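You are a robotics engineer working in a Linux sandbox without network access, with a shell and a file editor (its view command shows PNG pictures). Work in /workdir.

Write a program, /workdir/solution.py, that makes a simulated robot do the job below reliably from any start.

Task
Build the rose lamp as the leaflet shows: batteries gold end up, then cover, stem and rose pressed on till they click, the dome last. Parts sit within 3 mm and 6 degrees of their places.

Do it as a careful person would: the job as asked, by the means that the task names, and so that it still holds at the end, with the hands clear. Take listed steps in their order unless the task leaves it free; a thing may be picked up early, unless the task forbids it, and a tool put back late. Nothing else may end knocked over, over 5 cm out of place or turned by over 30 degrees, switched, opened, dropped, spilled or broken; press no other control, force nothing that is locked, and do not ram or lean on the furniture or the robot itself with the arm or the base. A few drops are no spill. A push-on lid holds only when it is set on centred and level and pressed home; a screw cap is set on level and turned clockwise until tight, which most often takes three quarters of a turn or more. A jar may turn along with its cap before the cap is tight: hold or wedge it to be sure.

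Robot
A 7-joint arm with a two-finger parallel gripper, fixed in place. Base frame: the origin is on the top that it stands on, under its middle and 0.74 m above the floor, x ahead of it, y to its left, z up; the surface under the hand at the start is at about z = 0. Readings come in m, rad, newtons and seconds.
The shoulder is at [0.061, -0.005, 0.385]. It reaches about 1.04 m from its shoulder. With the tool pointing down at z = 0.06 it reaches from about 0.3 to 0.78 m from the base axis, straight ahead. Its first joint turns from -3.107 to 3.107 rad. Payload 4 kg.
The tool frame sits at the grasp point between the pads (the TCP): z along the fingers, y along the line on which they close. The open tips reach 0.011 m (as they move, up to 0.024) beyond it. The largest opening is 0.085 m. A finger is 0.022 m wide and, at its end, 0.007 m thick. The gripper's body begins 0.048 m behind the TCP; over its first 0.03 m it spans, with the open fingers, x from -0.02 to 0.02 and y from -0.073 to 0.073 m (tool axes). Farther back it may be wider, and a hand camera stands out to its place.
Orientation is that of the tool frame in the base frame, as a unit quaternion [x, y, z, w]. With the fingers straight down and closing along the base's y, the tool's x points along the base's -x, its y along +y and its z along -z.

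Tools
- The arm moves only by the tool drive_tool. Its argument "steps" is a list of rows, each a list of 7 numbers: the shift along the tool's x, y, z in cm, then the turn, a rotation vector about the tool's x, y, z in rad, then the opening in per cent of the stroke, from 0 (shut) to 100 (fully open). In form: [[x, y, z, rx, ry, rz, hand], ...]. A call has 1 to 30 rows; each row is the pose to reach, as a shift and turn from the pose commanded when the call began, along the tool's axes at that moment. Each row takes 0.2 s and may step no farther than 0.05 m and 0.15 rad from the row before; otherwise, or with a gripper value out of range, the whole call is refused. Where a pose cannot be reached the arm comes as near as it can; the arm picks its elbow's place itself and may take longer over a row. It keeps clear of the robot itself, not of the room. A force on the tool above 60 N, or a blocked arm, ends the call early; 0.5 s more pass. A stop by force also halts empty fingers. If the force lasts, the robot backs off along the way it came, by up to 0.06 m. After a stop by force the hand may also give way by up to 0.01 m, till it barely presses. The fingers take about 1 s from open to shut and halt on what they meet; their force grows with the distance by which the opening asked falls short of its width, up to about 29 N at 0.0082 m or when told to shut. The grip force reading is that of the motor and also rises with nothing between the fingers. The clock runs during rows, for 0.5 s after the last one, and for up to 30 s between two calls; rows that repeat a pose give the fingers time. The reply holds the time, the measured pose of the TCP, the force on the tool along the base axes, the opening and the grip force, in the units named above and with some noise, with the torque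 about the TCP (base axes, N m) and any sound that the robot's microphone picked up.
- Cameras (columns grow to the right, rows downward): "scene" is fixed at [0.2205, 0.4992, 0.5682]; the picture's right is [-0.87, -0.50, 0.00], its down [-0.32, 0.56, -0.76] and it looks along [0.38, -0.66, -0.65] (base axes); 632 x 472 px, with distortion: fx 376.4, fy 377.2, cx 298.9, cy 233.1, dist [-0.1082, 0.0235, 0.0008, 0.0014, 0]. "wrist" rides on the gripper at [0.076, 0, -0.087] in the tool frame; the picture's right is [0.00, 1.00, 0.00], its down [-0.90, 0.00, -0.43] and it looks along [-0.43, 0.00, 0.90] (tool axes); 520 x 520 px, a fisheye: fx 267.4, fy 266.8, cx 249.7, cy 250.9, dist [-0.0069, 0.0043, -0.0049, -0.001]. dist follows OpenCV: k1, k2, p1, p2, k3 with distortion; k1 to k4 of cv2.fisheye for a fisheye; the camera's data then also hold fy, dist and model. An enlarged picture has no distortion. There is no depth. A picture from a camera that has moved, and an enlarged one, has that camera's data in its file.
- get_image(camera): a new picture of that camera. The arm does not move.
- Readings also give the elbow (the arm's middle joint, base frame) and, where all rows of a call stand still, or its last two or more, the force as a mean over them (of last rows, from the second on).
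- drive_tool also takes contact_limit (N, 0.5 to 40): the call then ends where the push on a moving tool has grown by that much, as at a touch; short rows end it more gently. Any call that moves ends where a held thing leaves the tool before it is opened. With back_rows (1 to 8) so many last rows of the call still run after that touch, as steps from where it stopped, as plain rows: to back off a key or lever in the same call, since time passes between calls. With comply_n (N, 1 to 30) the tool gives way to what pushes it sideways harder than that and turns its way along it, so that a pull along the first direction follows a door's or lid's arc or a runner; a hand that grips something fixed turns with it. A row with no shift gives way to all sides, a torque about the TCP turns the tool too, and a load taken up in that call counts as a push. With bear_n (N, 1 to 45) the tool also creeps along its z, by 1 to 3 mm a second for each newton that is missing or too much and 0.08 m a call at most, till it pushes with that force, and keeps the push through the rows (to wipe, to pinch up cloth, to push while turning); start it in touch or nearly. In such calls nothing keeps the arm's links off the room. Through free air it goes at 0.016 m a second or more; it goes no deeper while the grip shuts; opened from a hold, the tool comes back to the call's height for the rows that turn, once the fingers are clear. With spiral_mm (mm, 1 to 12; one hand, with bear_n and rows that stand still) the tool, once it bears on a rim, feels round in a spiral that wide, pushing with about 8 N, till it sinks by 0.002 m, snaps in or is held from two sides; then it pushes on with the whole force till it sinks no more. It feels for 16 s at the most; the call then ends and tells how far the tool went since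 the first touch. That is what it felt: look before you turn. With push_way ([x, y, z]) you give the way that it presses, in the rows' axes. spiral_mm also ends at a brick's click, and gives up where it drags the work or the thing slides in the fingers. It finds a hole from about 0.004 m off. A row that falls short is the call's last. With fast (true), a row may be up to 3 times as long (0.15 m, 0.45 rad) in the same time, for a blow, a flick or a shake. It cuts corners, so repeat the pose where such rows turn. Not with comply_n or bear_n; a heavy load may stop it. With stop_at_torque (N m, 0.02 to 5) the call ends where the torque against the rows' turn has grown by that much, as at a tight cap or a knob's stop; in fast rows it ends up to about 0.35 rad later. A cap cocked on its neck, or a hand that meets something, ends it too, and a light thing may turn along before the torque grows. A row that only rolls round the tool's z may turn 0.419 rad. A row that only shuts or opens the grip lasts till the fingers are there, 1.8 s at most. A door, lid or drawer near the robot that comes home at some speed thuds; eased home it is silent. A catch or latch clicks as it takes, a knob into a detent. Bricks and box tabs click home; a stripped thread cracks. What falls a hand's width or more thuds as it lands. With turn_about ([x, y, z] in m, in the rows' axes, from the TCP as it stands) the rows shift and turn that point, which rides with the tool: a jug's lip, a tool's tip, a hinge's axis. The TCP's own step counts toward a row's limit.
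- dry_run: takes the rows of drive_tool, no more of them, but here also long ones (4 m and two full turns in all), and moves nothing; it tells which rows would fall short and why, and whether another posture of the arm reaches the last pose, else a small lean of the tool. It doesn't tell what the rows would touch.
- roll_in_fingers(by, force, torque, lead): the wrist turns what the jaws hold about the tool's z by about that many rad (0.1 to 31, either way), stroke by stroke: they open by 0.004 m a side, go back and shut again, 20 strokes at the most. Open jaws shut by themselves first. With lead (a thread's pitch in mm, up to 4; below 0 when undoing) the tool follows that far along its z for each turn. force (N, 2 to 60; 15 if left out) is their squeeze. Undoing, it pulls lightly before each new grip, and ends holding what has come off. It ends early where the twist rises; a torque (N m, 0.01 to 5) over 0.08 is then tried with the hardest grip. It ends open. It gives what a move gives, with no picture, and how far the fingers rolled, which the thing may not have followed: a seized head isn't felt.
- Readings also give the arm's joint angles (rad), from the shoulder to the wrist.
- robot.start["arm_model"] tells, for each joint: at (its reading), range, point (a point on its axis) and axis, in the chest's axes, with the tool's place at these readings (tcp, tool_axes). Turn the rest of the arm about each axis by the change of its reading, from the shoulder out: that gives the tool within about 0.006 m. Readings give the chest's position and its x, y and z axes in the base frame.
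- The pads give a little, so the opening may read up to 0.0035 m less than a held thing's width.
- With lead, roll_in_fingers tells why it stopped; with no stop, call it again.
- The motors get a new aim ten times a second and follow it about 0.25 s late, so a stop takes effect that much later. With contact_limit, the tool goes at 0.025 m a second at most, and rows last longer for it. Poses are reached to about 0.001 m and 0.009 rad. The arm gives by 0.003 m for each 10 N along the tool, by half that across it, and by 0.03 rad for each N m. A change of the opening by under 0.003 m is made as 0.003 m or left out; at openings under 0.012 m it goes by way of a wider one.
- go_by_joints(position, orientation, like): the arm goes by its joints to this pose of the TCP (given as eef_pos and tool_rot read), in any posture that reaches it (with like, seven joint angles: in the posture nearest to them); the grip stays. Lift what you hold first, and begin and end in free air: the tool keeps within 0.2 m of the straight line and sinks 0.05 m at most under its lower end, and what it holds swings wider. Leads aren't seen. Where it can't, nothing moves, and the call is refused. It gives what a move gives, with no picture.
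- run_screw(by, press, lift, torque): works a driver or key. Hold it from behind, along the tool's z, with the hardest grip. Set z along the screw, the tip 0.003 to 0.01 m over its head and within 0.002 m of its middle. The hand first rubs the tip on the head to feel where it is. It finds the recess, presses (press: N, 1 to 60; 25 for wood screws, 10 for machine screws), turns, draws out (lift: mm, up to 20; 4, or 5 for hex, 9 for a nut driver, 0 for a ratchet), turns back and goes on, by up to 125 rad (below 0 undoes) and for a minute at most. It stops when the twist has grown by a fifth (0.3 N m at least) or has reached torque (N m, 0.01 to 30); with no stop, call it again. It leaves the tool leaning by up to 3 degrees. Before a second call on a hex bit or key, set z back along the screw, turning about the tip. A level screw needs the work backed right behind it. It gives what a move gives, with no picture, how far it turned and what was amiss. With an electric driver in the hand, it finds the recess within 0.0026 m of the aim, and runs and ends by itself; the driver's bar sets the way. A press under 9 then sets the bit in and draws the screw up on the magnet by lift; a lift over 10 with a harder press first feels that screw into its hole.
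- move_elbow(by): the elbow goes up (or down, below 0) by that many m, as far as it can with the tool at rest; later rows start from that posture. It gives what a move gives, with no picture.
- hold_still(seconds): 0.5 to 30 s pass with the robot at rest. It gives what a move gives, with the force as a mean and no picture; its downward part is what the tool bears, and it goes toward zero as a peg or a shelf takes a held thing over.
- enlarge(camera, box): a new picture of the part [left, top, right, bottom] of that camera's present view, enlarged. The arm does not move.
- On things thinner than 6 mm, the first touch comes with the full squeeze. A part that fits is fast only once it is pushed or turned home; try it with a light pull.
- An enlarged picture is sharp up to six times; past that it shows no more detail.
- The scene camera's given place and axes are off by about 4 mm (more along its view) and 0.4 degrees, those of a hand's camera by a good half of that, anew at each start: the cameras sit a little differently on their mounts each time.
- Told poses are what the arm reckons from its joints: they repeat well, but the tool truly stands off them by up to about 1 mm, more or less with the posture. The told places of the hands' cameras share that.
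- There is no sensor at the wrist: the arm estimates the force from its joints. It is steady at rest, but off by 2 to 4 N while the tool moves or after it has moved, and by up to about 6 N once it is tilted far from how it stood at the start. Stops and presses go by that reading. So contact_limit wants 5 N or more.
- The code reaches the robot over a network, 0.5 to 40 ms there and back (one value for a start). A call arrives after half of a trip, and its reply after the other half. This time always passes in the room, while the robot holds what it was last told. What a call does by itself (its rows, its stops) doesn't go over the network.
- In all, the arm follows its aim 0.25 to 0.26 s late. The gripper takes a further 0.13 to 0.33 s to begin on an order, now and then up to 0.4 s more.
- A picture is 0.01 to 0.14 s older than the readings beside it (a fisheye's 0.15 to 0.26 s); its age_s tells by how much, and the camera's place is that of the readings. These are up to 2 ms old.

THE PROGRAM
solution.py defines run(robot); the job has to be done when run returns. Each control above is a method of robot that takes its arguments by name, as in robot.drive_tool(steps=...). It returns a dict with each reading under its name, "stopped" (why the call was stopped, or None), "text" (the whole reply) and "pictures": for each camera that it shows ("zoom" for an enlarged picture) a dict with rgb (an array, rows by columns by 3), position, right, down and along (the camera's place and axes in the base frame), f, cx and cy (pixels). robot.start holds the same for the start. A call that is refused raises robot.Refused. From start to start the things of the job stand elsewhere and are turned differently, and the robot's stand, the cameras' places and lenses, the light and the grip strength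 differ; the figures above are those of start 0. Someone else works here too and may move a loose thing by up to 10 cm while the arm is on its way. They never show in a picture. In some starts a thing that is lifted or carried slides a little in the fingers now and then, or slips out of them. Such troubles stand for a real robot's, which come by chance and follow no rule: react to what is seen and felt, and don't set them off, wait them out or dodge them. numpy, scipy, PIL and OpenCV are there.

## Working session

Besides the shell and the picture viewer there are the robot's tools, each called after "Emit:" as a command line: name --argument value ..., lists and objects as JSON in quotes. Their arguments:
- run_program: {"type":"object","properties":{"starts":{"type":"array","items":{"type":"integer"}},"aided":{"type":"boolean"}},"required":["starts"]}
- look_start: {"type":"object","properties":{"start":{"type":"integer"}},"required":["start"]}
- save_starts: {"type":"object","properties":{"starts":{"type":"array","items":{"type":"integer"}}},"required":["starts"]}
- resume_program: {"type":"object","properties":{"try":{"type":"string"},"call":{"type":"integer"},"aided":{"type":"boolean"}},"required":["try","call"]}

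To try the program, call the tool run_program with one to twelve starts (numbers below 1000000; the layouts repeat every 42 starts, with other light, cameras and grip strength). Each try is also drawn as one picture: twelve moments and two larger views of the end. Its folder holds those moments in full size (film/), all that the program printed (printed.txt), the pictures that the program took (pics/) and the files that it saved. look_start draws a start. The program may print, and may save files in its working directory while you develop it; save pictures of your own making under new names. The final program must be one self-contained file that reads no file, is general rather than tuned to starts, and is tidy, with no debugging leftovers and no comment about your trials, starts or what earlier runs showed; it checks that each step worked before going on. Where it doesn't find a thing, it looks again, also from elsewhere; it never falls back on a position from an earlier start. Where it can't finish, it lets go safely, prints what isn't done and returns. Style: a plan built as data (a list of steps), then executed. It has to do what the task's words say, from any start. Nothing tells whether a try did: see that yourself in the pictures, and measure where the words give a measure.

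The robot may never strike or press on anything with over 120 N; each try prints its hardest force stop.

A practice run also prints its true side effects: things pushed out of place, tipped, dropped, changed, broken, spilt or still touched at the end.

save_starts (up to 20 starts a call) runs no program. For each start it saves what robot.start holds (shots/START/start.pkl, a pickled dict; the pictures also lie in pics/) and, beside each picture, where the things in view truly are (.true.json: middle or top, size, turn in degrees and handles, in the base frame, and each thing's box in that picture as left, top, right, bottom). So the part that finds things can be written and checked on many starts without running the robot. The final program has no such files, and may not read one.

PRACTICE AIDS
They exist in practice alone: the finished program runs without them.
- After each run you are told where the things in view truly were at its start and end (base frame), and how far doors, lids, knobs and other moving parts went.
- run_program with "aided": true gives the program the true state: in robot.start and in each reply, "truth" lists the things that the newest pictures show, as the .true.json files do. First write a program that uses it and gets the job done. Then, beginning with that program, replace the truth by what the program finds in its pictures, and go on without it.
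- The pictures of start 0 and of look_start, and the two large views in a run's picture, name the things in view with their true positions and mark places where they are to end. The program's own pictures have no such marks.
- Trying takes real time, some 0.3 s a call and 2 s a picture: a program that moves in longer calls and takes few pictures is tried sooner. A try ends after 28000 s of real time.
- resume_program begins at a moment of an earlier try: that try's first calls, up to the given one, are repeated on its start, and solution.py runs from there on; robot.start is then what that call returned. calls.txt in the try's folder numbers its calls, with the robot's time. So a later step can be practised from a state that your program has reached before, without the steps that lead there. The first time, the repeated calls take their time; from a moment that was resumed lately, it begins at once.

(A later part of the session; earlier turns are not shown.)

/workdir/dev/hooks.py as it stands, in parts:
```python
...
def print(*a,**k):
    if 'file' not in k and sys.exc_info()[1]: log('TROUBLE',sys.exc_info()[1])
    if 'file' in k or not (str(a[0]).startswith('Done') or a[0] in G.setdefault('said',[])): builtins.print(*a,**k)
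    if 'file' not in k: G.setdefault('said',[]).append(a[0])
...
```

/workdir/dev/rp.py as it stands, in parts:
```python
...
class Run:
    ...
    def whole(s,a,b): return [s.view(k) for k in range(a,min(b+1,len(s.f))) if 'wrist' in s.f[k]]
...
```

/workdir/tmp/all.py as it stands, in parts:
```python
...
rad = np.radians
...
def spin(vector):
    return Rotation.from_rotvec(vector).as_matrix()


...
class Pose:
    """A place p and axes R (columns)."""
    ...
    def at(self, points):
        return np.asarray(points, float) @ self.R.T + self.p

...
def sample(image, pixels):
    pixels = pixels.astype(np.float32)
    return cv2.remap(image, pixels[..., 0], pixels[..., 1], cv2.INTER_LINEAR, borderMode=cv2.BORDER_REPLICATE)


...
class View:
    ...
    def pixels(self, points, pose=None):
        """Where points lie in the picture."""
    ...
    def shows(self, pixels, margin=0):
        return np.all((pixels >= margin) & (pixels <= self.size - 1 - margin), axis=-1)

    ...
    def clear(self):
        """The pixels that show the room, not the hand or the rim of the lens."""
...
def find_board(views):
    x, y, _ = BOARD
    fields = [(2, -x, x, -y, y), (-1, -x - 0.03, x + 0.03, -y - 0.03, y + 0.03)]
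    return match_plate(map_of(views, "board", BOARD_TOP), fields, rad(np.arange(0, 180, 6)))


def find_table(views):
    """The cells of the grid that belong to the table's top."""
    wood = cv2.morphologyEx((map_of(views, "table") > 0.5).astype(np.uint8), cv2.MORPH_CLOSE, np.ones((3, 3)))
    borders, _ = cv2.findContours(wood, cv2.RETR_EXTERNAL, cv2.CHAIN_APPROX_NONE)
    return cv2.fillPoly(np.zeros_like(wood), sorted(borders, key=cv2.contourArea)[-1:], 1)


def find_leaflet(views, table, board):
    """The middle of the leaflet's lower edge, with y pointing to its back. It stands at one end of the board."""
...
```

```bash
cd /workdir; cat src/j_job.py
```

```text
# ---------------------------------------------------------------- the job

# gates:  the heights above its seat at which the part's foot passes into something narrow
# forces: the pushes (N) that are tried in turn to bring it home
# play:   how far the part may hang from where it is seen to be in the fingers
Step = namedtuple("Step", "title part seat gates forces clicks play", defaults=[0.004])

PLAN = [
    *[Step("put battery %d in, gold end up" % k, "battery", Pose(well + 0.006 * UP), (0.034,), (7,), False)
      for k, well in enumerate(WELLS, 1)],
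    Step("press the cover on", "cover", Pose(FELT * UP), (0.023, 0.006), (16, 20, 24), True),
    Step("press the stem on", "stem", Pose(0.060 * UP), (0.011,), (14, 18, 22), True),
    *[Step("push leaf %d into its slot" % k, "leaf", Pose(slot + 0.022 * UP), (0.012,), (9, 12), False)
      for k, slot in enumerate(SLOTS, 1)],
    Step("press the rose on", "rose", Pose(0.093 * UP), (0.011,), (14, 18, 22), True),
    Step("set the dome over it all", "dome", Pose(0.027 * UP), (0.108, 0.007), (5,), False, 0.011),
]
TRIES = 4  # after so many misses, a part is moved elsewhere and taken anew


class Builder:
    """Carries out the steps of the plan."""

    def __init__(self, robot):
        self.scout = Scout(robot)
        self.arm, self.eye, self.room = self.scout.arm, self.scout.eye, self.scout.room
        self.first_hold = None  # the held part's pose in the tool's axes, as it was picked up

    def seat(self, step):
        if self.room.base is None:
            raise Trouble("the base is not to be found")
        return self.room.base.pose @ step.seat

    def fetch(self, step):
        """Picks up a part for a step. Where it can't be got at, picks up what is in the way or draws the part out."""
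        room, seat = self.room, self.seat(step)

        def effort(thing):
            away = np.linalg.norm((thing.centre - seat.p)[:2])
            if away < 0.07:
                return away
            move = Planner(room, thing).move(thing.pose, seat)
            return 1 + move.cost if move else np.inf

        if not room.loose(step.part):
            raise Trouble("no %s is to be found" % step.part)
        thing = min(room.loose(step.part), key=effort)
        near = [other for other in room.things if other.seat is None and other is not thing
                and np.linalg.norm(other.centre - thing.centre) < other.radius + thing.radius + 0.03]
        if not all(self.scout.measure(other) for other in [other for other in near if not other.views] + [thing]):
            raise Trouble("a part is no longer where it was")
        for slack in (0.0, 0.0015, 0.003) if thing.misses < TRIES or thing.name == "dome" else ():
            move = Planner(room, thing, slack=slack).next_move(seat)
            if move:
                return self.pick(thing, move)
            for other in near:
                if other.name not in ("base", "leaf") and Planner(room, thing, other, slack).next_move(seat):
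                    move = Planner(room, other, slack=slack).next_move(None)
                    if move:
                        return self.pick(other, move)
        thing.misses = 0
        way = thing.name != "dome" and Planner(room, thing).drag()
        if not way:
            raise Trouble("the %s can't be got at" % step.part)
        self.drag(thing, *way)

    def drag(self, thing, start, end):
        """Draws a part along with the shut fingertips on top of it."""
        arm, shift = self.arm, end.p - start.p
        self.room.drags.append(shift)
        self.scout.travel(start.raised(HOP))
        arm.grip(0.0)
        arm.feel(start.raised(-0.01), 5, 0.001)
        arm.bear(6, [arm.pose] * 20)
        arm.bear(6, line(arm.pose, arm.pose.moved(shift), 0.004))
        thing.pose, thing.views = thing.pose.moved(shift), []
        self.back_off()

    def is_clear(self, tool, gap):
        """Whether the hand, with its load or else with narrowed fingers, has this much room at a pose."""
        room = self.room
        return room.clearance(Solids(room.solids()), tool, self.arm.opening if room.held else NARROW, room.load()) > gap

    def pick(self, thing, move):
        """Takes a last look at a part from just above it, grips it, checks the grip and lifts it."""
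        arm, room, scout = self.arm, self.room, self.scout
        hold = move.stance.tool.inv() @ thing.pose
        thing.misses += 1
        over = [move.stance.tool.raised(HOP + more) for more in (0.0, 0.02, 0.04)]
        scout.travel(next((pose for pose in over if self.is_clear(pose, 0.004)), over[-1]))
        arm.grip(move.stance.opening)
        view = self.eye.zoom(thing.centre, thing.radius + 0.015)
        if not scout.is_there(thing, view):
            raise Trouble("the %s is no longer where it was" % thing.name)
        scout.refit(thing, thing.views + [view], 0.003)
        tool = thing.pose @ hold.inv()
        arm.settle(tool.raised(HOP - 0.01))
        arm.feel(tool, 7, 0.002)
        if arm.pose.p[2] > tool.p[2] + 0.002:
            raise Trouble("the fingers met something beside the %s" % thing.name)
        tips = tool.at([[side * PAD, 0, tip_reach(move.grasp.width)] for side in (-1, 1)])
        if tips[:, 2].min() < thing.floor + 0.001:  # a flat part: the tips have to slide on what it lies on
            arm.feel(tool.raised(-0.005), 5, 0.0005)
            swing_out = tip_reach(move.grasp.width) - tip_reach(move.stance.opening)
            arm.go(arm.pose.raised(-swing_out * tool.axis[2] - 0.0003))
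        miss = arm.pose.inv() @ tool
        width = arm.grip(0.0)
        if not max(0.001, move.grasp.width - 0.005) < width < move.grasp.width + 0.004:
            arm.grip(move.stance.opening)
            raise Trouble("the fingers did not shut on the %s" % thing.name)
        hold = Pose(miss.p * [1, 0, 1], rot_y(turn_of(miss.R)[1])) @ hold
        if thing.name == "leaf" and thing.pose.p[2] < BOARD_TOP - 0.01 < thing.floor:
            room.slots.append(room.board.inv() @ thing.pose)
        room.held, room.grasp = thing, Grasp(hold.inv(), move.grasp.width, 0.0)
        self.first_hold, thing.misses, arm.clicked = hold, 0, False
        arm.follow(room.ascent(arm.pose, arm.pose.p[2] + HOP, 0.005)[1:])

    def check_hold(self):
        """Looks how the part sits in the fingers, where it may have slid or turned."""
        room, tool = self.room, self.arm.pose
        thing = room.held
        held = tool @ room.grasp.tool.inv()
        view = self.eye.zoom(held.at([0, 0, min(thing.length / 2, 0.025)]), min(thing.radius, 0.055) + 0.012)
        pads = tool @ Pose([0, 0, tip_reach(room.grasp.width) - 0.008])
        starts = [pads @ Pose([0, 0, 0], rot_y(turn)) @ pads.inv() @ held.raised(-slide)
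                  for slide, turn in product((0.0, 0.006, 0.012), (0.0, 0.2, -0.2, 0.45, -0.45))
                  if room.grasp.width > 0.005]  # an edge shows neither
        leeway = [0.001, 0.0003, 0.001, 0.005, 0.02, 0.005]
        fits = [fit_outline(thing.kind.shape, start, [view], leeway, pads, 0.004, room.screens(thing))
                for start in [tool @ self.first_hold] + starts]
        thing.pose = max(fits, key=lambda fit: fit[1] + 0.25 * (fit is fits[0]))[0]
        room.grasp = room.grasp._replace(tool=thing.pose.inv() @ tool)

    def note_slide(self, slide):
        """Takes in that the held part hangs so much lower than was thought."""
        arm, room = self.arm, self.room
        self.first_hold = arm.pose.inv() @ (arm.pose @ room.grasp.tool.inv()).raised(-slide)
        room.grasp = room.grasp._replace(tool=self.first_hold.inv())

    def sound(self, tool, aside, depth):
        """Touches the held leaf down beside a slot to feel how far it has slid in the fingers.
        Gives the tool's pose with the leaf in the slot."""
        arm, beside = self.arm, tool.moved(0.004 * aside)
        arm.go(beside.raised(arm.pose.p[2] - tool.p[2]))
        slide = arm.pose.p[2] - tool.p[2] - depth if arm.feel(beside.raised(depth - 0.004), 6, 0.001) else 0.0
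        self.note_slide(slide)
        arm.go(beside.raised(slide + depth + 0.005))
        return tool.raised(slide)

    def tool_for(self, target, near):
        """The tool pose, close to a given one, that brings the held part to a target."""
        hold = self.room.grasp.tool.inv()
        if self.room.held.name == "leaf":
            R = max(target.R @ turns_about_z(2) @ hold.R.T, key=lambda axes: np.sum(axes * near.R))
        else:
            R = swing((near @ hold).axis, target.axis) @ near.R
        return Pose(target.p - R @ hold.p, R)

    def line_up(self, step, tool):
        """Looks at the base and the held part together. Gives the tool's pose with the part in its seat."""
        room, scout = self.room, self.scout
        before = room.base.pose
        self.check_hold()
        share = scout.refit(room.base, [scout.masked(self.eye.zoom(before.at(FELT * UP), 0.07))], 0.004)
        if share < 0.22 or np.linalg.norm(room.base.pose.p - before.p) > 0.004:
            room.set_base(before)
            room.base.views = []
            raise Trouble("the base is no longer where it was")
        # Seen from low down, a shift along the line of sight can't be told from a change of height.
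        sight = unit(before.p - self.arm.pose.at(CAMERA.p)) * [1, 1, 0]
        room.set_base(room.base.pose.moved(-sight * (sight @ (room.base.pose.p - before.p))))
        goal = self.tool_for(self.seat(step), tool)
        if np.linalg.norm(goal.p - tool.p) > step.play + 0.001 or angle_between(goal.axis, tool.axis) > 0.08:
            raise Trouble("the %s has slid in the fingers" % step.part)
        return goal

    def hover(self, step, tool, gate):
        """Brings the held part's foot to just above a gate. Gives the tool's pose with the part in its seat."""
        arm = self.arm
        if arm.feel(tool.raised(gate + 0.004), 7, 0.002):
            early = arm.pose.p[2] - tool.p[2] - gate
            if early < 0.016:
                self.note_slide(early)
            raise Trouble("the %s touched down early" % step.part)
        tool = self.line_up(step, tool)
        arm.settle(tool.raised(gate + 0.003))
        return tool

    def tap_in(self, tool, across, depth):
        """Finds a slot by touching down step by step across it. A leaf that is held by its edges would only
        swivel if it were slid about."""
        arm = self.arm
        for k in sorted(range(-5, 6), key=abs):
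            aside = tool.moved(0.0007 * k * across)
            arm.settle(aside.raised(depth + 0.003))
            arm.feel(aside.raised(-0.001), 5, 0.0006)
            if arm.pose.p[2] < tool.p[2] + depth - 0.0035:
                return
            arm.go(aside.raised(depth + 0.003))
        raise Trouble("the leaf's tab does not find the slot")

    def insert(self, step, stance):
        """Lowers the held part into its seat and pushes it home."""
        arm = self.arm
        self.scout.travel(stance.tool.raised(step.gates[0] + 0.02))
        tool = self.line_up(step, stance.tool)
        if step.part == "leaf":
            tool = self.sound(tool, self.room.base.pose.R @ unit(step.seat.p * [1, 1, 0]), step.gates[0])
        for gate in step.gates:
            tool = self.hover(step, tool, gate)
        entered = tool.p[2] + np.clip(step.gates[-1] - 0.0035, 0.0025, 0.012)
        arm.clicked = False
        if step.part == "leaf" and self.room.grasp.width > 0.005:
            self.tap_in(tool, self.seat(step).R[:, 0], step.gates[-1])
        else:
            arm.feel(tool.raised(-0.001), 9, 0.001)
        for force in step.forces:
            if not arm.clicked and arm.pose.p[2] > entered:
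                arm.bear(step.forces[0], spiral_mm=4)
            if not arm.clicked:
                arm.bear(force)
            if not step.clicks and arm.pose.p[2] < tool.p[2] + 0.001:
                break
        if arm.clicked:  # the catch takes a little short of home
            arm.bear(step.forces[0])
        if not arm.clicked and arm.pose.p[2] > max(entered, tool.p[2] + step.play):
            self.room.base.views = []
            raise Trouble("the %s does not go in" % step.part)
        if step.part == "stem" and not arm.clicked and arm.pose.p[2] < tool.p[2] + 0.002:
            self.room.held.misses = TRIES
            raise Trouble("the stem goes in without a click, so it may be upside down")

    def release(self, opening):
        arm, room = self.arm, self.room
        room.held.pose = arm.pose @ room.grasp.tool.inv()
        room.held.misses = 0
        room.held = room.grasp = None
        arm.grip(opening)
        self.back_off()

    def back_off(self):
        """Goes straight up from the work and narrows the empty fingers."""
        for height in (HOP, 0.02, 0.02):
            if not self.is_clear(self.arm.pose, 0.012):
                self.scout.rise(height)
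        if self.room.held is None:
            self.arm.asked = NARROW

    def put_down(self, move):
        """Puts the held part on the table or, if it is a leaf, back into the board."""
        arm, thing = self.arm, self.room.held
        floor = BOARD_TOP * self.room.may_rest(move.end.p, BOARD_TOP)
        self.scout.travel(move.stance.tool.raised(HOP))
        self.check_hold()
        tool = self.tool_for(move.end, move.stance.tool)
        if floor:
            across, depth = move.end.R[:, 0], thing.kind.sockets[floor] / 1000
            self.tap_in(self.sound(tool, across, depth), across, depth)
        else:
            arm.settle(tool.raised(0.02))
            arm.feel(tool.raised(-0.002), 5, 0.0007)
        self.release(move.stance.opening)
        thing.pose, thing.floor, thing.views = move.end, floor, []

    def set_down(self):
        """Lowers the held part onto whatever is under it and lets go of it there."""
        arm = self.arm
        self.room.held.views = []
        arm.feel(arm.pose.raised(-arm.pose.p[2]), 5, 0.002)
        self.release(arm.opening + 0.01)

    def place_for(self, seat):
        """The best move for the held part, or None."""
        moves = (Planner(self.room, self.room.held, slack=slack).next_move(seat) for slack in (0.002, 0.005))
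        return next(filter(None, moves), None)

    def put_aside(self):
        """Carries the held part, high over all else, to a free place on the table."""
        move = self.place_for(None)
        if move is None:
            return self.set_down()
        self.scout.travel(move.stance.tool.raised(0.14))
        self.put_down(move)

    def press_down(self, step, thing):
        """Presses on a part's top with the shut fingers till it clicks."""
        arm = self.arm
        top = Grasp(Pose([0, 0, thing.length + tip_reach(0)], aim(0)), 0.0, 0.0)
        stance = Planner(self.room, thing).stance(top, self.seat(step))
        if stance:
            self.scout.travel(stance.tool.raised(0.025))
            arm.grip(0.0)
            arm.feel(stance.tool.raised(-0.002), 9, 0.001)
            for force in (*step.forces, 30):
                if not arm.clicked:
                    arm.bear(force)
            self.back_off()

    def inspect(self, step, thing, count=2):
        """Looks how a part sits. Gives how far it is beside its seat, how far above it, and its tilt."""
        room, scout = self.room, self.scout
        thing.pose = self.seat(step)
        point = thing.middle if thing.kind.sockets else thing.centre
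        views = scout.close_views(thing, point, thing.radius + 0.015, count)
        if not views:
            raise Trouble("the %s can't be seen from anywhere" % thing.name)
        scout.refit(room.base, [self.eye.zoom(room.base.centre, 0.075)], 0.004)
        seat = self.seat(step)
        leeway = [0.002, 0.002, 0.003, 0.04, 0.04, 0.04 if thing.name == "leaf" else 1e-4]
        starts = scout.dome_poses(thing, views) if thing.name == "dome" else [seat, seat.raised(step.gates[-1] / 2)]
        fits = [fit_outline(thing.kind.shape, start, views, leeway, start, 0.006, room.screens(thing))
                for start in starts]
        thing.pose, share = max(fits, key=lambda fit: fit[1] + 0.1 * (fit is fits[0]), default=(seat, 0.0))
        off = thing.centre - seat.at([0, 0, thing.length / 2])
        return (np.hypot(*off[:2]), off[2], angle_between(thing.pose.axis, UP)) if share > 0.18 else (np.inf,) * 3

    def deliver(self, step):
        """Takes the held part to its seat or, for a new grasp, to the table."""
        room = self.room
        thing = room.held
        seat = self.seat(step) if thing.name == step.part else None
        thing.misses += 1
        move = self.place_for(seat if thing.misses <= TRIES else None)
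        if move is None:
            self.set_down()
            raise Trouble("there was no good place for the %s as it was held" % thing.name)
        if move.end is not seat:
            return self.put_down(move)
        self.insert(step, move.stance)
        thing.seat = step.seat
        self.release(move.stance.opening)

    def confirm(self, step, thing):
        """Makes sure that a part has clicked or, if it has no catch, sits within 3 mm and 6 degrees of its place."""
        arm = self.arm
        for count in (2, 4):
            beside, above, tilt = self.inspect(step, thing, count)
            if step.clicks and not arm.clicked and beside < 0.006 and tilt < rad(15):
                self.press_down(step, thing)
            if arm.clicked if step.clicks else np.hypot(beside, above) < 0.003 and tilt < rad(6):
                thing.pose = self.seat(step)
                return
        thing.seat, thing.floor, thing.views = None, max(thing.kind.sockets, default=0.0), []
        raise Trouble("the %s does not sit right" % thing.name)

    def recover(self, step):
        """After a mishap: finds out whether the hand still holds its part, and gets clear of the work.
        A part that was lost right over its seat is looked for there first."""
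        arm, room, thing = self.arm, self.room, self.room.held
        arm.now = arm.robot.hold_still(seconds=1.0)
        if thing and arm.opening < room.grasp.width / 2:
            room.held = room.grasp = None
            if thing.name == step.part and room.base and np.linalg.norm((thing.pose.p - self.seat(step).p)[:2]) < 0.01:
                thing.seat, thing.pose = step.seat, self.seat(step)
            else:
                room.things.remove(thing)
        self.back_off()

    def perform(self, step):
        """Works at one step, trying again after mishaps, till its part is seen or heard to be in place."""
        room = self.room
        room.dead_ends, room.drags, mishap = [], [], False
        for _ in range(20):
            if self.arm.knocks > 3:
                raise Trouble("something is in the arm's way")
            if self.scout.searches > 2:
                raise Trouble("the %s is not to be found" % " and the ".join(filter(room.missing, KIT)))
            try:
                if mishap:
                    self.recover(step)
                    mishap = False
                placed = [thing for thing in room.things if thing.seat is step.seat]
                if placed:
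                    return self.confirm(step, placed[0])
                if room.base and not room.base.views:
                    if room.held and room.held.name == "dome":  # the base is hard to make out through the glass
                        self.put_aside()
                    self.scout.measure(room.base)
                if room.held is None or room.base is None:
                    self.scout.take_stock()
                if room.held is None:
                    self.fetch(step)
                if room.held:
                    self.deliver(step)
            except (Trouble, self.arm.robot.Refused) as trouble:
                print("%s: %s" % (step.title, trouble))
                mishap = True
        raise Trouble("it failed too often")

    def let_go(self, step):
        """Gives up a step: puts down what is still held, on the free table or else right under the hand."""
        try:
            self.recover(step)
            if self.room.held:
                self.put_aside()
        finally:
            if self.room.held:
                self.set_down()


def run(robot):
    """Works through the plan and leaves the hand clear of the lamp."""
    builder, to_do = Builder(robot), list(PLAN)
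    try:
        while to_do:
            builder.perform(to_do[0])
            print("Done:", to_do.pop(0).title)
    except Exception as trouble:  # whatever stops the job, the hand has to let go safely
        print("Stopped: %s. Not done: %s." % (trouble, "; ".join(step.title for step in to_do)))
    try:
        if to_do:
            builder.let_go(to_do[0])
        builder.scout.rise(0.25 - builder.arm.pose.p[2])
    except (Trouble, robot.Refused) as trouble:
        print("The hand could not get clear: %s." % trouble)
```

```bash
cd /workdir; cat dev/tint.py; echo ------; cat dev/fx.py; echo ------; cat dev/rp.py; echo -----; cat dev/load.py; echo -----; cat dev/ed.py; cat tmp/e.py | head -20; echo ----; cat dev/drop.py; echo ----; cat dev/hooks.py; ls shots | wc -l; ls runs | tail -15
```

```text
from rp import *
seen={}
for d in sorted(glob.glob('/workdir/runs/0*start*')):
    if len(glob.glob(d+'/pics/*.png'))>8: seen[int(d.split('start')[1])]=d
rows=[]
for s,d in sorted(seen.items()):
    r=Run(d.split('/')[-1]); rgb=r.data(0)['rgb']; ws=[k for k in range(1,6) if 'wrist' in r.f[k]][:3]
    if len(ws)<3: continue
    ims=[r.data(k)['rgb'] for k in ws]; A=[]; 
    H=[hues(i) for i in ims]; a,b,l=(np.concatenate([h[j][::2,::2].ravel() for h in H]) for j in range(3)); mx=np.concatenate([i.max(axis=2)[::2,::2].ravel() for i in ims])
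    blue=(b-a>0.08)&(l>0.45)&(mx<250)&(b>-0.1)
    dark=(mx>22)&(mx<70)&(abs(a)<0.3)&(abs(b)<0.3)
    wood=(abs(a-0.12)<0.16)&(abs(b+0.25)<0.18)&(a-b>0.2)&(l>0.55)&(mx<245)
    rows.append((s,np.percentile(rgb[::4,::4,0],90),np.mean(rgb.max(axis=2)>=253),np.mean(mx>=253),*r.tint,np.median(a[blue]),np.median(b[blue]),np.median(a[dark]),np.median(b[dark]),np.median(a[wood])-0.12,np.median(b[wood])+0.25))
R=np.array(rows); np.save('/workdir/tmp/tint.npy',R); print(len(R))
print('start p90 clip0 clip13 | tint | board | dark | wood unclipped')
for x in R[np.argsort(-R[:,3])][[*range(22),*range(30,len(R),14)]]: print('%4d %4.0f %.2f %.2f | %6.3f %6.3f | %6.3f %6.3f | %6.3f %6.3f | %6.3f %6.3f'%tuple(x))
ok=R[:,2]<0.02
for n,c in (('board',6),('dark',8),('wood',10)): print(n,np.median(R[ok,c:c+2]-R[ok,4:6],axis=0),np.std(R[ok,c:c+2]-R[ok,4:6],axis=0))
print('tint',R[ok,4:6].mean(0),R[ok,4:6].std(0),R[ok,4:6].min(0),R[ok,4:6].max(0))
------
from rp import *
r=Run(sys.argv[1]); vs=r.whole(1,int(sys.argv[2])); print(r.tint,len(vs))
for n in (3,7):
    v=vs[:n]; table=find_table(v); b,s=find_board(v); l,o=find_leaflet(v,table,b); print(n,b.p,np.degrees(b.yaw),s,l.p,np.degrees(l.yaw),o)
ims=[v.rgb for v in vs[:4]]
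for c in ('board','paper'): ims+=[np.dstack([255*v.colour(c)]*3).astype(np.uint8) for v in vs[:4]]
tile(ims,4,400)
------
from load import *
import time,re
g=src(); globals().update(g)
NAMES={'base':'lamp base','dome':'lamp dome','cover':'battery cover','rose':'lamp rose','leaf':'leaf pick','battery':'battery','stem':'light stem'}
class Run:
    def __init__(s,name):
        s.d=sorted(glob.glob(f'/workdir/runs/{name}'))[-1]; s.s=int(s.d.split('start')[1])
        s.f=sorted(glob.glob(f'{s.d}/pics/*.png'),key=lambda x:(int(x.split('/')[-1].split('_')[0]),x))[1:]
        s.mount=np.zeros(6); s.tint=None; s.tint=s.view(0).tint
    def data(s,k):
        j=json.load(open(s.f[k][:-4]+'.json')); j['rgb']=cv2.imread(s.f[k])[:,:,::-1].copy(); return j
    def view(s,k,op=0.016): return View(s.data(k),s.tint,s.mount,op)
    def whole(s,a,b): return [s.view(k) for k in range(a,min(b+1,len(s.f))) if 'wrist' in s.f[k]]
    def room(s):
        r=Room(Chain(start(s.s%42 if s.s%42<31 else 0))); vs=s.whole(1,3); r.table=find_table(vs); r.board=find_board(vs)[0]; r.leaflet=find_leaflet(vs,r.table,r.board)[0]; return r
def over(shape,pose,v,blockers=(),col=(0,255,255),im=None):
    im=v.rgb.copy() if im is None else im
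    local,n,i,o=shape.outline(v,pose,blockers)
    for p in v.pixels(pose.at(local)): cv2.circle(im,(int(round(p[0]*16)),int(round(p[1]*16))),14,col,-1,cv2.LINE_AA,4)
    return im
def crop(im,c,h):
    c=np.round(c).astype(int); return cv2.copyMakeBorder(im,h+600,h+600,h+600,h+600,0)[c[1]+600:c[1]+2*h+600,c[0]+600:c[0]+2*h+600]
-----
import json,glob,cv2,numpy as np,pickle,sys,os
def src(*names):
    g={}
    code=''.join(open(f).read() for f in sorted(glob.glob('/workdir/src/*.py')) if not names or os.path.basename(f)[0] in names)
    open('/workdir/tmp/all.py','w').write(code)
    exec(compile(code,'/workdir/tmp/all.py','exec'),g); return g
def data(run,name):
    d=sorted(glob.glob(f'/workdir/runs/{run}*'))[-1]
    f=glob.glob(f'{d}/pics/{name}*.png')[0]
    j=json.load(open(f[:-4]+'.json')); j['rgb']=cv2.imread(f)[:,:,::-1].copy(); return j
def tile(ims,cols,size,out='/workdir/tmp/a.png'):
    r=[]
    for i in ims:
        s=size/max(i.shape[:2]); i=cv2.resize(i,None,fx=s,fy=s,interpolation=cv2.INTER_AREA if s<1 else cv2.INTER_LINEAR)
        o=np.zeros((size,size,3),np.uint8); o[:i.shape[0],:i.shape[1]]=i[:size,:size,::-1]; r.append(o)
    while len(r)%cols: r.append(r[0]*0)
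    cv2.imwrite(out,np.vstack([np.hstack(r[i:i+cols]) for i in range(0,len(r),cols)]))
np.set_printoptions(precision=4,suppress=True,linewidth=170)
def overlay(shape,pose,v,blockers=(),col=(0,255,255),im=None):
    im=v.rgb.copy() if im is None else im
    local,n,i,o=shape.outline(v,pose,[*blockers,*v.blockers])
    for p in v.pixels(pose.at(local)): cv2.circle(im,(int(round(p[0]*16)),int(round(p[1]*16))),14,col,-1,cv2.LINE_AA,4)
    return im
def truth(s):
    out={}
    for f in sorted(glob.glob(f'/workdir/shots/{s}/pics/*.true.json')):
        for t in json.load(open(f))['things']:
            if not any(np.allclose(t['centre'],u['centre']) for u in out.get(t['name'],[])): out.setdefault(t['name'],[]).append(t)
    return out
def start(s): return pickle.load(open(f'/workdir/shots/{s}/start.pkl','rb'))
-----
def ed(name,*pairs):
    import glob
    p=glob.glob(f'/workdir/src/{name}_*.py')[0] if len(name)==1 else name; s=open(p).read()
    for a,b in zip(pairs[::2],pairs[1::2]):
        if isinstance(a,tuple):
            i=s.index(a[0]); j=s.index(a[1],i) if a[1] else len(s); s=s[:i]+b+s[j:]
        else:
            assert s.count(a)==1,(s.count(a),a); s=s.replace(a,b)
    open(p,'w').write(s)
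import sys; sys.path.insert(0,'/workdir/dev')
from ed import ed
ed('j',
'''    except Trouble as trouble:
        print("Stopped:''','''    except Exception as trouble:  # whatever stops the job, the hand has to let go safely
        print("Stopped:''',
'''def run(robot):
''','''def run(robot):
    """Works through the plan and leaves the hand clear of the lamp."""
''')
----

# ---- test: drop things on purpose, somewhere on the way
CHANCE={'leaf':0.6,'cover':0.6,'battery':0.25,'rose':0.6,'stem':0.4,'dome':0.3}
_deliver=Builder.deliver
def deliver(s,step):
    th=s.room.held
    if 'rng' not in G: G['rng']=np.random.default_rng(int(1e7*abs(s.room.board.p[0]))%100000); G['seen']=set()
    if id(step) not in G['seen']:
        G['seen'].add(id(step))
        if G['rng'].random()<CHANCE[th.name]:
            m=Planner(s.room,th,slack=0.002).next_move(s.seat(step)); path=m and s.room.route(s.arm.pose,m.stance.tool.raised(step.gates[0]+0.02),s.arm.opening)
            f=G['rng'].random()**2*(0.15 if th.name=='dome' else 0.8)
            if path: s.arm.follow(path[:int(f*len(path))])
            s.arm.grip(s.arm.opening+0.016); s.arm.follow([s.arm.pose]*3); s.arm.grip(0.0); log('DROPPED',th.name,'at',1000*s.arm.pose.p); raise Trouble('dropped')
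    return _deliver(s,step)
Builder.deliver=deliver
----

# ---- development hooks
import time, traceback, pickle, os
np.set_printoptions(precision=1,suppress=True,linewidth=170)
NAMES={'base':'lamp base','dome':'lamp dome','cover':'battery cover','rose':'lamp rose','leaf':'leaf pick','battery':'battery','stem':'light stem'}
LOG=open('log.txt','w'); G={'truth':[],'n':0,'t0':time.time(),'pics':0}
def log(*a): print('[%d p%d %.0f/%.0fs]'%(G['n'],G['pics'],G.get('t',0),time.time()-G['t0']),*a,file=LOG,flush=True)
def err(th):
    c=[t for t in G['truth'] if t['name']==NAMES[th.name]]
    if not c: return ''
    t=min(c,key=lambda t:np.linalg.norm(th.centre-t['centre']))
    return 'err%s tilt %.0f/%s yaw %.0f/%s'%(1000*(th.centre-t['centre']),np.degrees(angle_between(th.pose.axis,UP)),t['tilt'],np.degrees(th.pose.yaw if abs(th.pose.axis[2])>.7 else np.arctan2(*th.pose.axis[1::-1])),t['yaw'])
class Spy:
    def __init__(s,r): s.r=r; s.start=r.start; s.Refused=r.Refused; G['truth']=r.start.get('truth',[])
    def __getattr__(s,n):
        f=getattr(s.r,n)
        def g(**k):
            r=f(**k); G['n']+=1; G['t']=r.get('t',G.get('t'))
            if r.get('pictures'): G['pics']+=1
            if r.get('pictures') and 'truth' in r: G['truth']=r['truth']
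            if 'elbow' in r and 'arm' in G:
                ch=G['arm'].chain; q=np.array(r['joint angles']); G['stray']=max(G.get('stray',0),ch.stray(q)*(G['n']>12)); R=G['room']
                if R.leaflet: G['gap']=min(G.get('gap',1),Solids(R.fixtures()[-1:]).gap(np.linspace(ch.elbow(q),ch.pose(q).p-ch.hand*ch.pose(q).axis,9)).min())
            o={a:b for a,b in k.items() if a not in('steps','push_way')}
            if n=='drive_tool' and (o or r['stopped'] or r.get('heard')):
                if 'contact_limit' not in o or r['stopped'] or r.get('heard'):
                    log('     ',n,o,'p',1000*np.array(r['eef_pos']),'F',r['contact_force'],'op %.1f'%(1000*r['opening']),(r['stopped'] or '').split(':',1)[-1].split(';')[0].replace('the force on the tool changed by as much as was asked','touch'),r.get('heard') or '')
            return r
        return g
def hook(cls,name,after=None,before=None):
    f=getattr(cls,name)
    def g(self,*a,**k):
        b=before(self,*a,**k) if before else None
        r=f(self,*a,**k)
        if after: after(self,r,b,*a,**k)
        return r
    setattr(cls,name,g)
_fit=fit_outline
def fit_outline(shape,pose,views,*a,**k):
    p,s=_fit(shape,pose,views,*a,**k); G['share']=s; G['fit']=(pose,p); G.setdefault('fits',[]).append((G['pics'],[n for n in KIT if KIT[n].shape is shape],pose.p,pose.R,p.p,p.R,s,len(views),views[0].mount.copy())); return p,s
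def st(s,room): return 'c%.1f lean %.0f roll %.0f ease %.2f op %.0f'%(s.cost,np.degrees(angle_between(s.tool.axis,-UP)),np.degrees(s.tool.R[2,1]),room.chain.ease(s.tool),1000*s.opening)
def moved(): a,b=G['fit']; return 'share %.2f moved %s rot %s'%(G['share'],1000*(b.p-a.p),np.degrees(turn_of(b.R@a.R.T)))
hook(Scout,'measure',lambda s,r,b,th: log('  measure',th.name,r,'floor',th.floor,'share %.2f'%G.get('share',0),err(th),1000*s.eye.mount if th.name=='base' else ''))
hook(Scout,'find_missing',lambda s,r,b,v: log('  found',len(v),[t.name+str(np.round(1000*t.centre).astype(int)) for t in s.room.things if t not in b],'missing',[n for n in KIT if s.room.missing(n)]),lambda s,v:list(s.room.things))
hook(Scout,'place_board',lambda s,r,b,v: log('  board',len(v),moved()))
hook(Scout,'find_fixtures',lambda s,r,b: log('fixtures',1000*s.room.board.p,np.degrees(s.room.board.yaw),1000*(s.room.board.inv()@s.room.leaflet).p))
hook(Builder,'pick',lambda s,r,b,th,m: log('  picked: last look',moved(),'op %.1f'%(1000*s.arm.opening),'g',s.arm.now['grip_force']),lambda s,th,m: log('  pick',th.name,'w%.0f'%(1000*m.grasp.width),st(m.stance,s.room),'to',1000*m.end.p))
hook(Builder,'check_hold',lambda s,r,b: log('   hold share %.2f'%G['fits'][b[1]][6],'best %.2f'%max(f[6] for f in G['fits'][b[1]:]),'moved',1000*(s.room.grasp.tool.inv().p-b[0].p),'rot',np.degrees(turn_of(s.room.grasp.tool.inv().R@b[0].R.T)),err(s.room.held)),lambda s:(s.room.grasp.tool.inv(),len(G['fits'])))
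hook(Builder,'line_up',lambda s,r,b,step,tool: (G.update(tool=r),log('   base',moved(),err(s.room.base))))
hook(Builder,'insert',lambda s,r,b,step,x: log('  inserted',s.arm.clicked,'left',1000*(s.arm.pose.p-G['tool'].p),'F',s.arm.now['contact_force']),lambda s,step,x: log('  insert',st(x,s.room)))
hook(Builder,'drag',lambda s,r,b,th,a,e: log('  dragged',1000*(s.arm.pose.p-e.p)),lambda s,th,a,e: log('  drag',th.name,1000*a.p,1000*(e.p-a.p)))
hook(Builder,'put_down',None,lambda s,m: log('  put down',st(m.stance,s.room),1000*m.end.p,m.end.axis))
hook(Builder,'inspect',lambda s,r,b,step,th,c=2: log('  seated %.1f %.1f %.1f'%(1000*r[0],1000*r[1],np.degrees(r[2])),'shares %.2f %.2f'%(G['fits'][-2][6],G['fits'][-1][6]),err(th)))

hook(Builder,'perform',None,lambda s,step: log('STEP',step.title))
def true_of(th):
    c=[t for t in G['truth'] if t['name']==NAMES[th.name]]
    return min(c,key=lambda t:np.linalg.norm(th.centre-t['centre'])) if c else None
def side(s,r,b):
    th=s.room.held; t=true_of(th); T=s.arm.pose
    if t:
        d=1000*(np.array(t['centre'])-(T@s.first_hold).at([0,0,th.length/2]))@T.R; a=np.degrees(angle_between((T@s.first_hold).axis,UP))-t['tilt']
        if np.linalg.norm(d)>2.2 or abs(a)>2.5: log('   DRIFT',th.name,d,'%.0f'%a)
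    if SIDE and th.misses<3:
        v=View(s.arm.robot.start['pictures']['scene']); k=G['pics']; c=v.pixels(th.pose.p); h=50
        c=np.clip(c,h,v.size-1-h); s.arm.robot.enlarge(camera='scene',box=[int(x) for x in (*(c-h),*(c+h))])
        G.setdefault('side',[]).append(dict(k=k,name=th.name,tool=(T.p,T.R),hold=(s.first_hold.p,s.first_hold.R),truth=t,mount=s.eye.mount.copy(),op=s.arm.opening,w=s.room.grasp.width,things=[(x.name,x.pose.p,x.pose.R) for x in s.room.things if x is not th]))
SIDE=False
hook(Builder,'check_hold',side)
hook(Arm,'__init__',lambda s,r,b,robot: G.update(arm=s))
hook(Room,'__init__',lambda s,r,b,c: G.update(room=s))
import sys, builtins
def print(*a,**k):
    if 'file' not in k and sys.exc_info()[1]: log('TROUBLE',sys.exc_info()[1])
    if 'file' in k or not (str(a[0]).startswith('Done') or a[0] in G.setdefault('said',[])): builtins.print(*a,**k)
    if 'file' not in k: G.setdefault('said',[]).append(a[0])
_run=run
def run(robot):
    try: _run(Spy(robot))
    finally:
        log('end stray %.3f'%G.get('stray',0),'shelf %.3f'%G.get('gap',0)); pickle.dump(G.get('side'),open('side.pkl','wb')); pickle.dump(G.get('fits'),open('fits.pkl','wb'))
hook(Builder,'sound',lambda s,r,b,tool,a,d: (G.update(tool=r),log('   sounded %.1f'%(1000*(r.p-tool.p)[2]))))
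51
039_start198
039_start210
039_start211
039_start212
040_start31
040_start32
040_start33
040_start34
040_start35
040_start36
040_start37
040_start38
040_start39
040_start40
040_start41
```

```bash
cd /workdir/dev; python3 fx.py 040_start41 7; ls ../shots/1000 ../shots/1000/pics; cat ../runs/040_start41/printed.txt | head -20
```

```text
(np.float32(-0.11818995), np.float32(0.15540048)) 7
3 [ 0.895 -0.235  0.   ] 90.0 0.0015450323 [ 0.35 -0.75  0.  ] 79.0 0.4518547
7 [ 0.895 -0.235  0.   ] 90.0 0.0015450323 [ 0.81 -0.73  0.  ] -99.00000000000006 0.48485592
../shots/1000:
pics
start.pkl

../shots/1000/pics:
000_scene.json
000_scene.png
000_scene.true.json
000_wrist.json
000_wrist.png
000_wrist.true.json
put battery 1 in, gold end up: the parts board and the leaflet are not to be seen
put battery 1 in, gold end up: the parts board and the leaflet are not to be seen
put battery 1 in, gold end up: the parts board and the leaflet are not to be seen
Stopped: the base and the dome and the cover and the rose and the leaf and the battery and the stem is not to be found. Not done: put battery 1 in, gold end up; put battery 2 in, gold end up; put battery 3 in, gold end up; press the cover on; press the stem on; push leaf 1 into its slot; push leaf 2 into its slot; press the rose on; set the dome over it all.
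```

View /workdir/tmp/a.png

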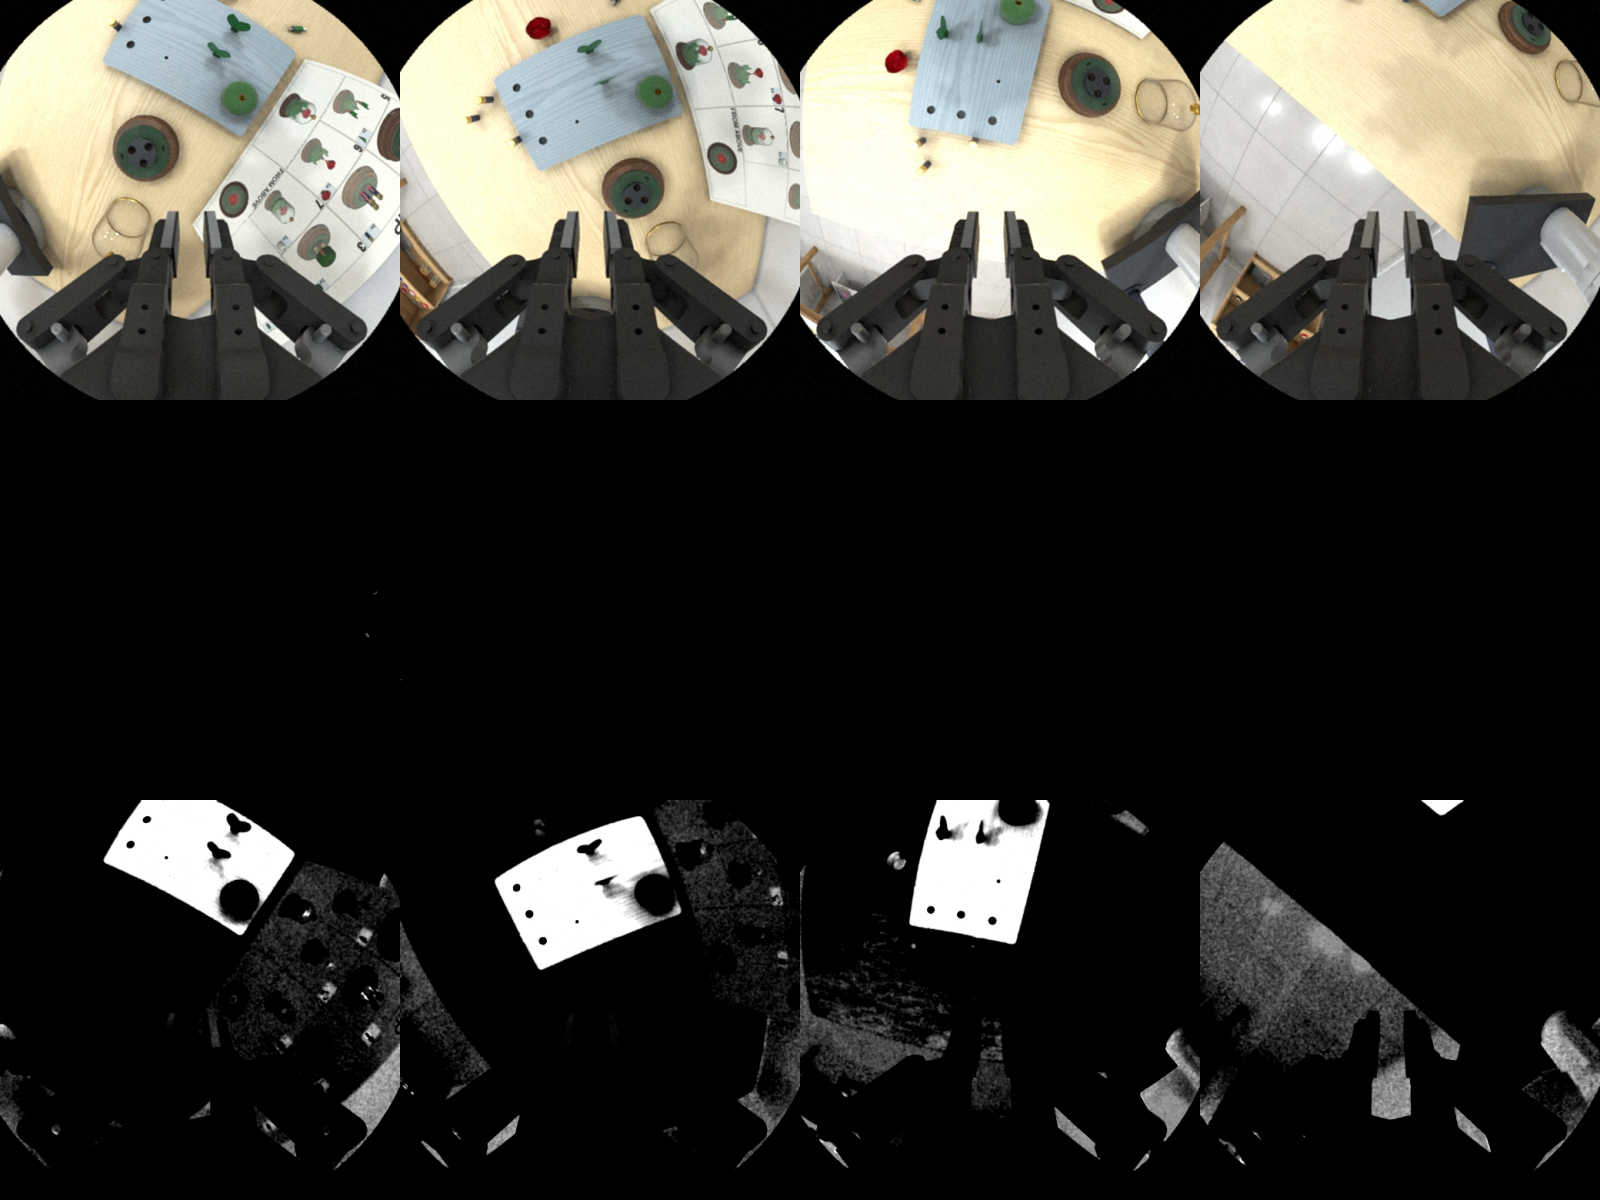

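```bash
cd /workdir/dev; cat > bright.py <<'EOF'
from rp import *
from multiprocessing import Pool
seen={}
for d in sorted(glob.glob('/workdir/runs/0*start*')):
    if len(glob.glob(d+'/pics/*.png'))>8: seen[int(d.split('start')[1])]=d
def one(sd):
    s,d=sd
    r=Run(d.split('/')[-1]); vs=r.whole(1,3)
    if len(vs)<3: return None
    table=find_table(vs); b,sb=find_board(vs); l,o=find_leaflet(vs,table,b)
    slope=l@Pose([0,0,0],spin([rad(55),0,0])); pts=slope.at(np.stack(np.meshgrid(np.linspace(-.2,.2,40),np.linspace(0.005,.06,8),[0]),-1)[:,:,0])
    P=[];B=[]
    bp=b.at(np.stack(np.meshgrid(np.linspace(-.09,.09,20),np.linspace(-.13,.13,20),[0.018]),-1)[:,:,0])
    for v in vs:
        for q,L in ((pts,P),(bp,B)):
            px=v.pixels(q); ok=v.shows(px)&(sample(v.clear().astype(np.float32),px)>.9); L+=list(sample(v.rgb,px)[ok].max(axis=1))
    return (s,sb,o,np.median(P) if P else 0,np.percentile(P,90) if P else 0,np.median(B) if B else 0,np.percentile(B,95) if B else 0,np.mean([np.mean(v.rgb[...,0]>=252) for v in vs]),np.mean([np.percentile(v.rgb[::4,::4,0],90) for v in vs]))
with Pool(8) as p: R=np.array([x for x in p.map(one,sorted(seen.items())) if x])
np.set_printoptions(precision=2)
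print('start board leaflet paper50 paper90 board50 board95 burnt p90')
for c in (4,6,7): print(R[np.argsort(-R[:,c])][:6])
for c in (1,2,8): print(R[np.argsort(R[:,c])][:6])
EOF
nproc; time python3 bright.py
```

```text
2
start board leaflet paper50 paper90 board50 board95 burnt p90
[[ 85.     0.88   0.76 250.   255.   196.   232.     0.28 255.  ]
 [ 96.     0.84   0.88 188.   230.5  148.   181.     0.01 232.  ]
 [ 15.     0.85   0.86 192.   227.   145.   177.     0.   225.33]
 [ 97.     0.87   0.87 196.5  227.   154.   184.     0.06 243.  ]
 [105.     0.89   0.88 206.   224.   162.   185.     0.08 245.67]
 [174.     0.83   0.87 190.   217.   145.   173.2    0.01 228.67]]
[[ 41.     0.     0.45 202.   204.9  214.   242.     0.18 254.  ]
 [ 85.     0.88   0.76 250.   255.   196.   232.     0.28 255.  ]
 [ 50.     0.89   0.89 181.   216.   155.   192.     0.   210.33]
 [105.     0.89   0.88 206.   224.   162.   185.     0.08 245.67]
 [ 97.     0.87   0.87 196.5  227.   154.   184.     0.06 243.  ]
 [ 94.     0.88   0.9  182.   215.   151.   183.     0.   218.  ]]
[[ 85.     0.88   0.76 250.   255.   196.   232.     0.28 255.  ]
 [ 41.     0.     0.45 202.   204.9  214.   242.     0.18 254.  ]
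 [105.     0.89   0.88 206.   224.   162.   185.     0.08 245.67]
 [ 97.     0.87   0.87 196.5  227.   154.   184.     0.06 243.  ]
 [140.     0.88   0.87 165.   187.   143.   169.     0.03 218.  ]
 [ 46.     0.85   0.87 161.   196.   135.   164.     0.02 215.  ]]
[[ 41.     0.     0.45 202.   204.9  214.   242.     0.18 254.  ]
 [170.     0.82   0.9  158.   177.4  120.5  148.     0.   188.33]
 [  3.     0.82   0.88 158.   180.   125.   146.     0.   192.67]
 [192.     0.82   0.92 175.   198.   130.   160.     0.   200.33]
 [132.     0.82   0.88 159.   179.   129.   148.     0.   196.33]
 [151.     0.82   0.88 163.   183.   125.   151.     0.   207.33]]
[[ 41.     0.     0.45 202.   204.9  214.   242.     0.18 254.  ]
 [ 68.     0.85   0.74 162.5  184.   126.   151.     0.   205.33]
 [ 10.     0.89   0.74 144.   186.   139.   170.     0.   183.33]
 [152.     0.83   0.75 153.   179.   122.   147.     0.   196.33]
 [ 85.     0.88   0.76 250.   255.   196.   232.     0.28 255.  ]
 [110.     0.85   0.78 161.   184.8  121.   145.     0.   190.67]]
[[  7.     0.86   0.88 118.   137.    97.   113.     0.   146.67]
 [187.     0.84   0.89 126.   141.   105.   123.     0.   152.67]
 [126.     0.86   0.87 131.   148.   109.   127.     0.   161.33]
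 [169.     0.88   0.87 141.   156.   112.   129.     0.   163.33]
 [188.     0.89   0.87 135.   149.   111.   127.     0.   163.67]
 [ 49.     0.86   0.87 134.   153.   109.   129.     0.   166.33]]
real	2m18.114s
user	4m11.354s
sys	0m9.187s
```

```bash
cd /workdir/dev; ls -d ../runs/*start85; python3 fx.py '0*_start85' 7
```

```text
../runs/030_start85
(np.float32(0.026470654), np.float32(-0.0099335015)) 7
3 [0.575 0.255 0.   ] 43.0 0.88203126 [0.615 0.06  0.   ] -135.0 0.7611812
7 [0.575 0.255 0.   ] 43.0 0.8713147 [0.615 0.06  0.   ] -135.0 0.77958226
```

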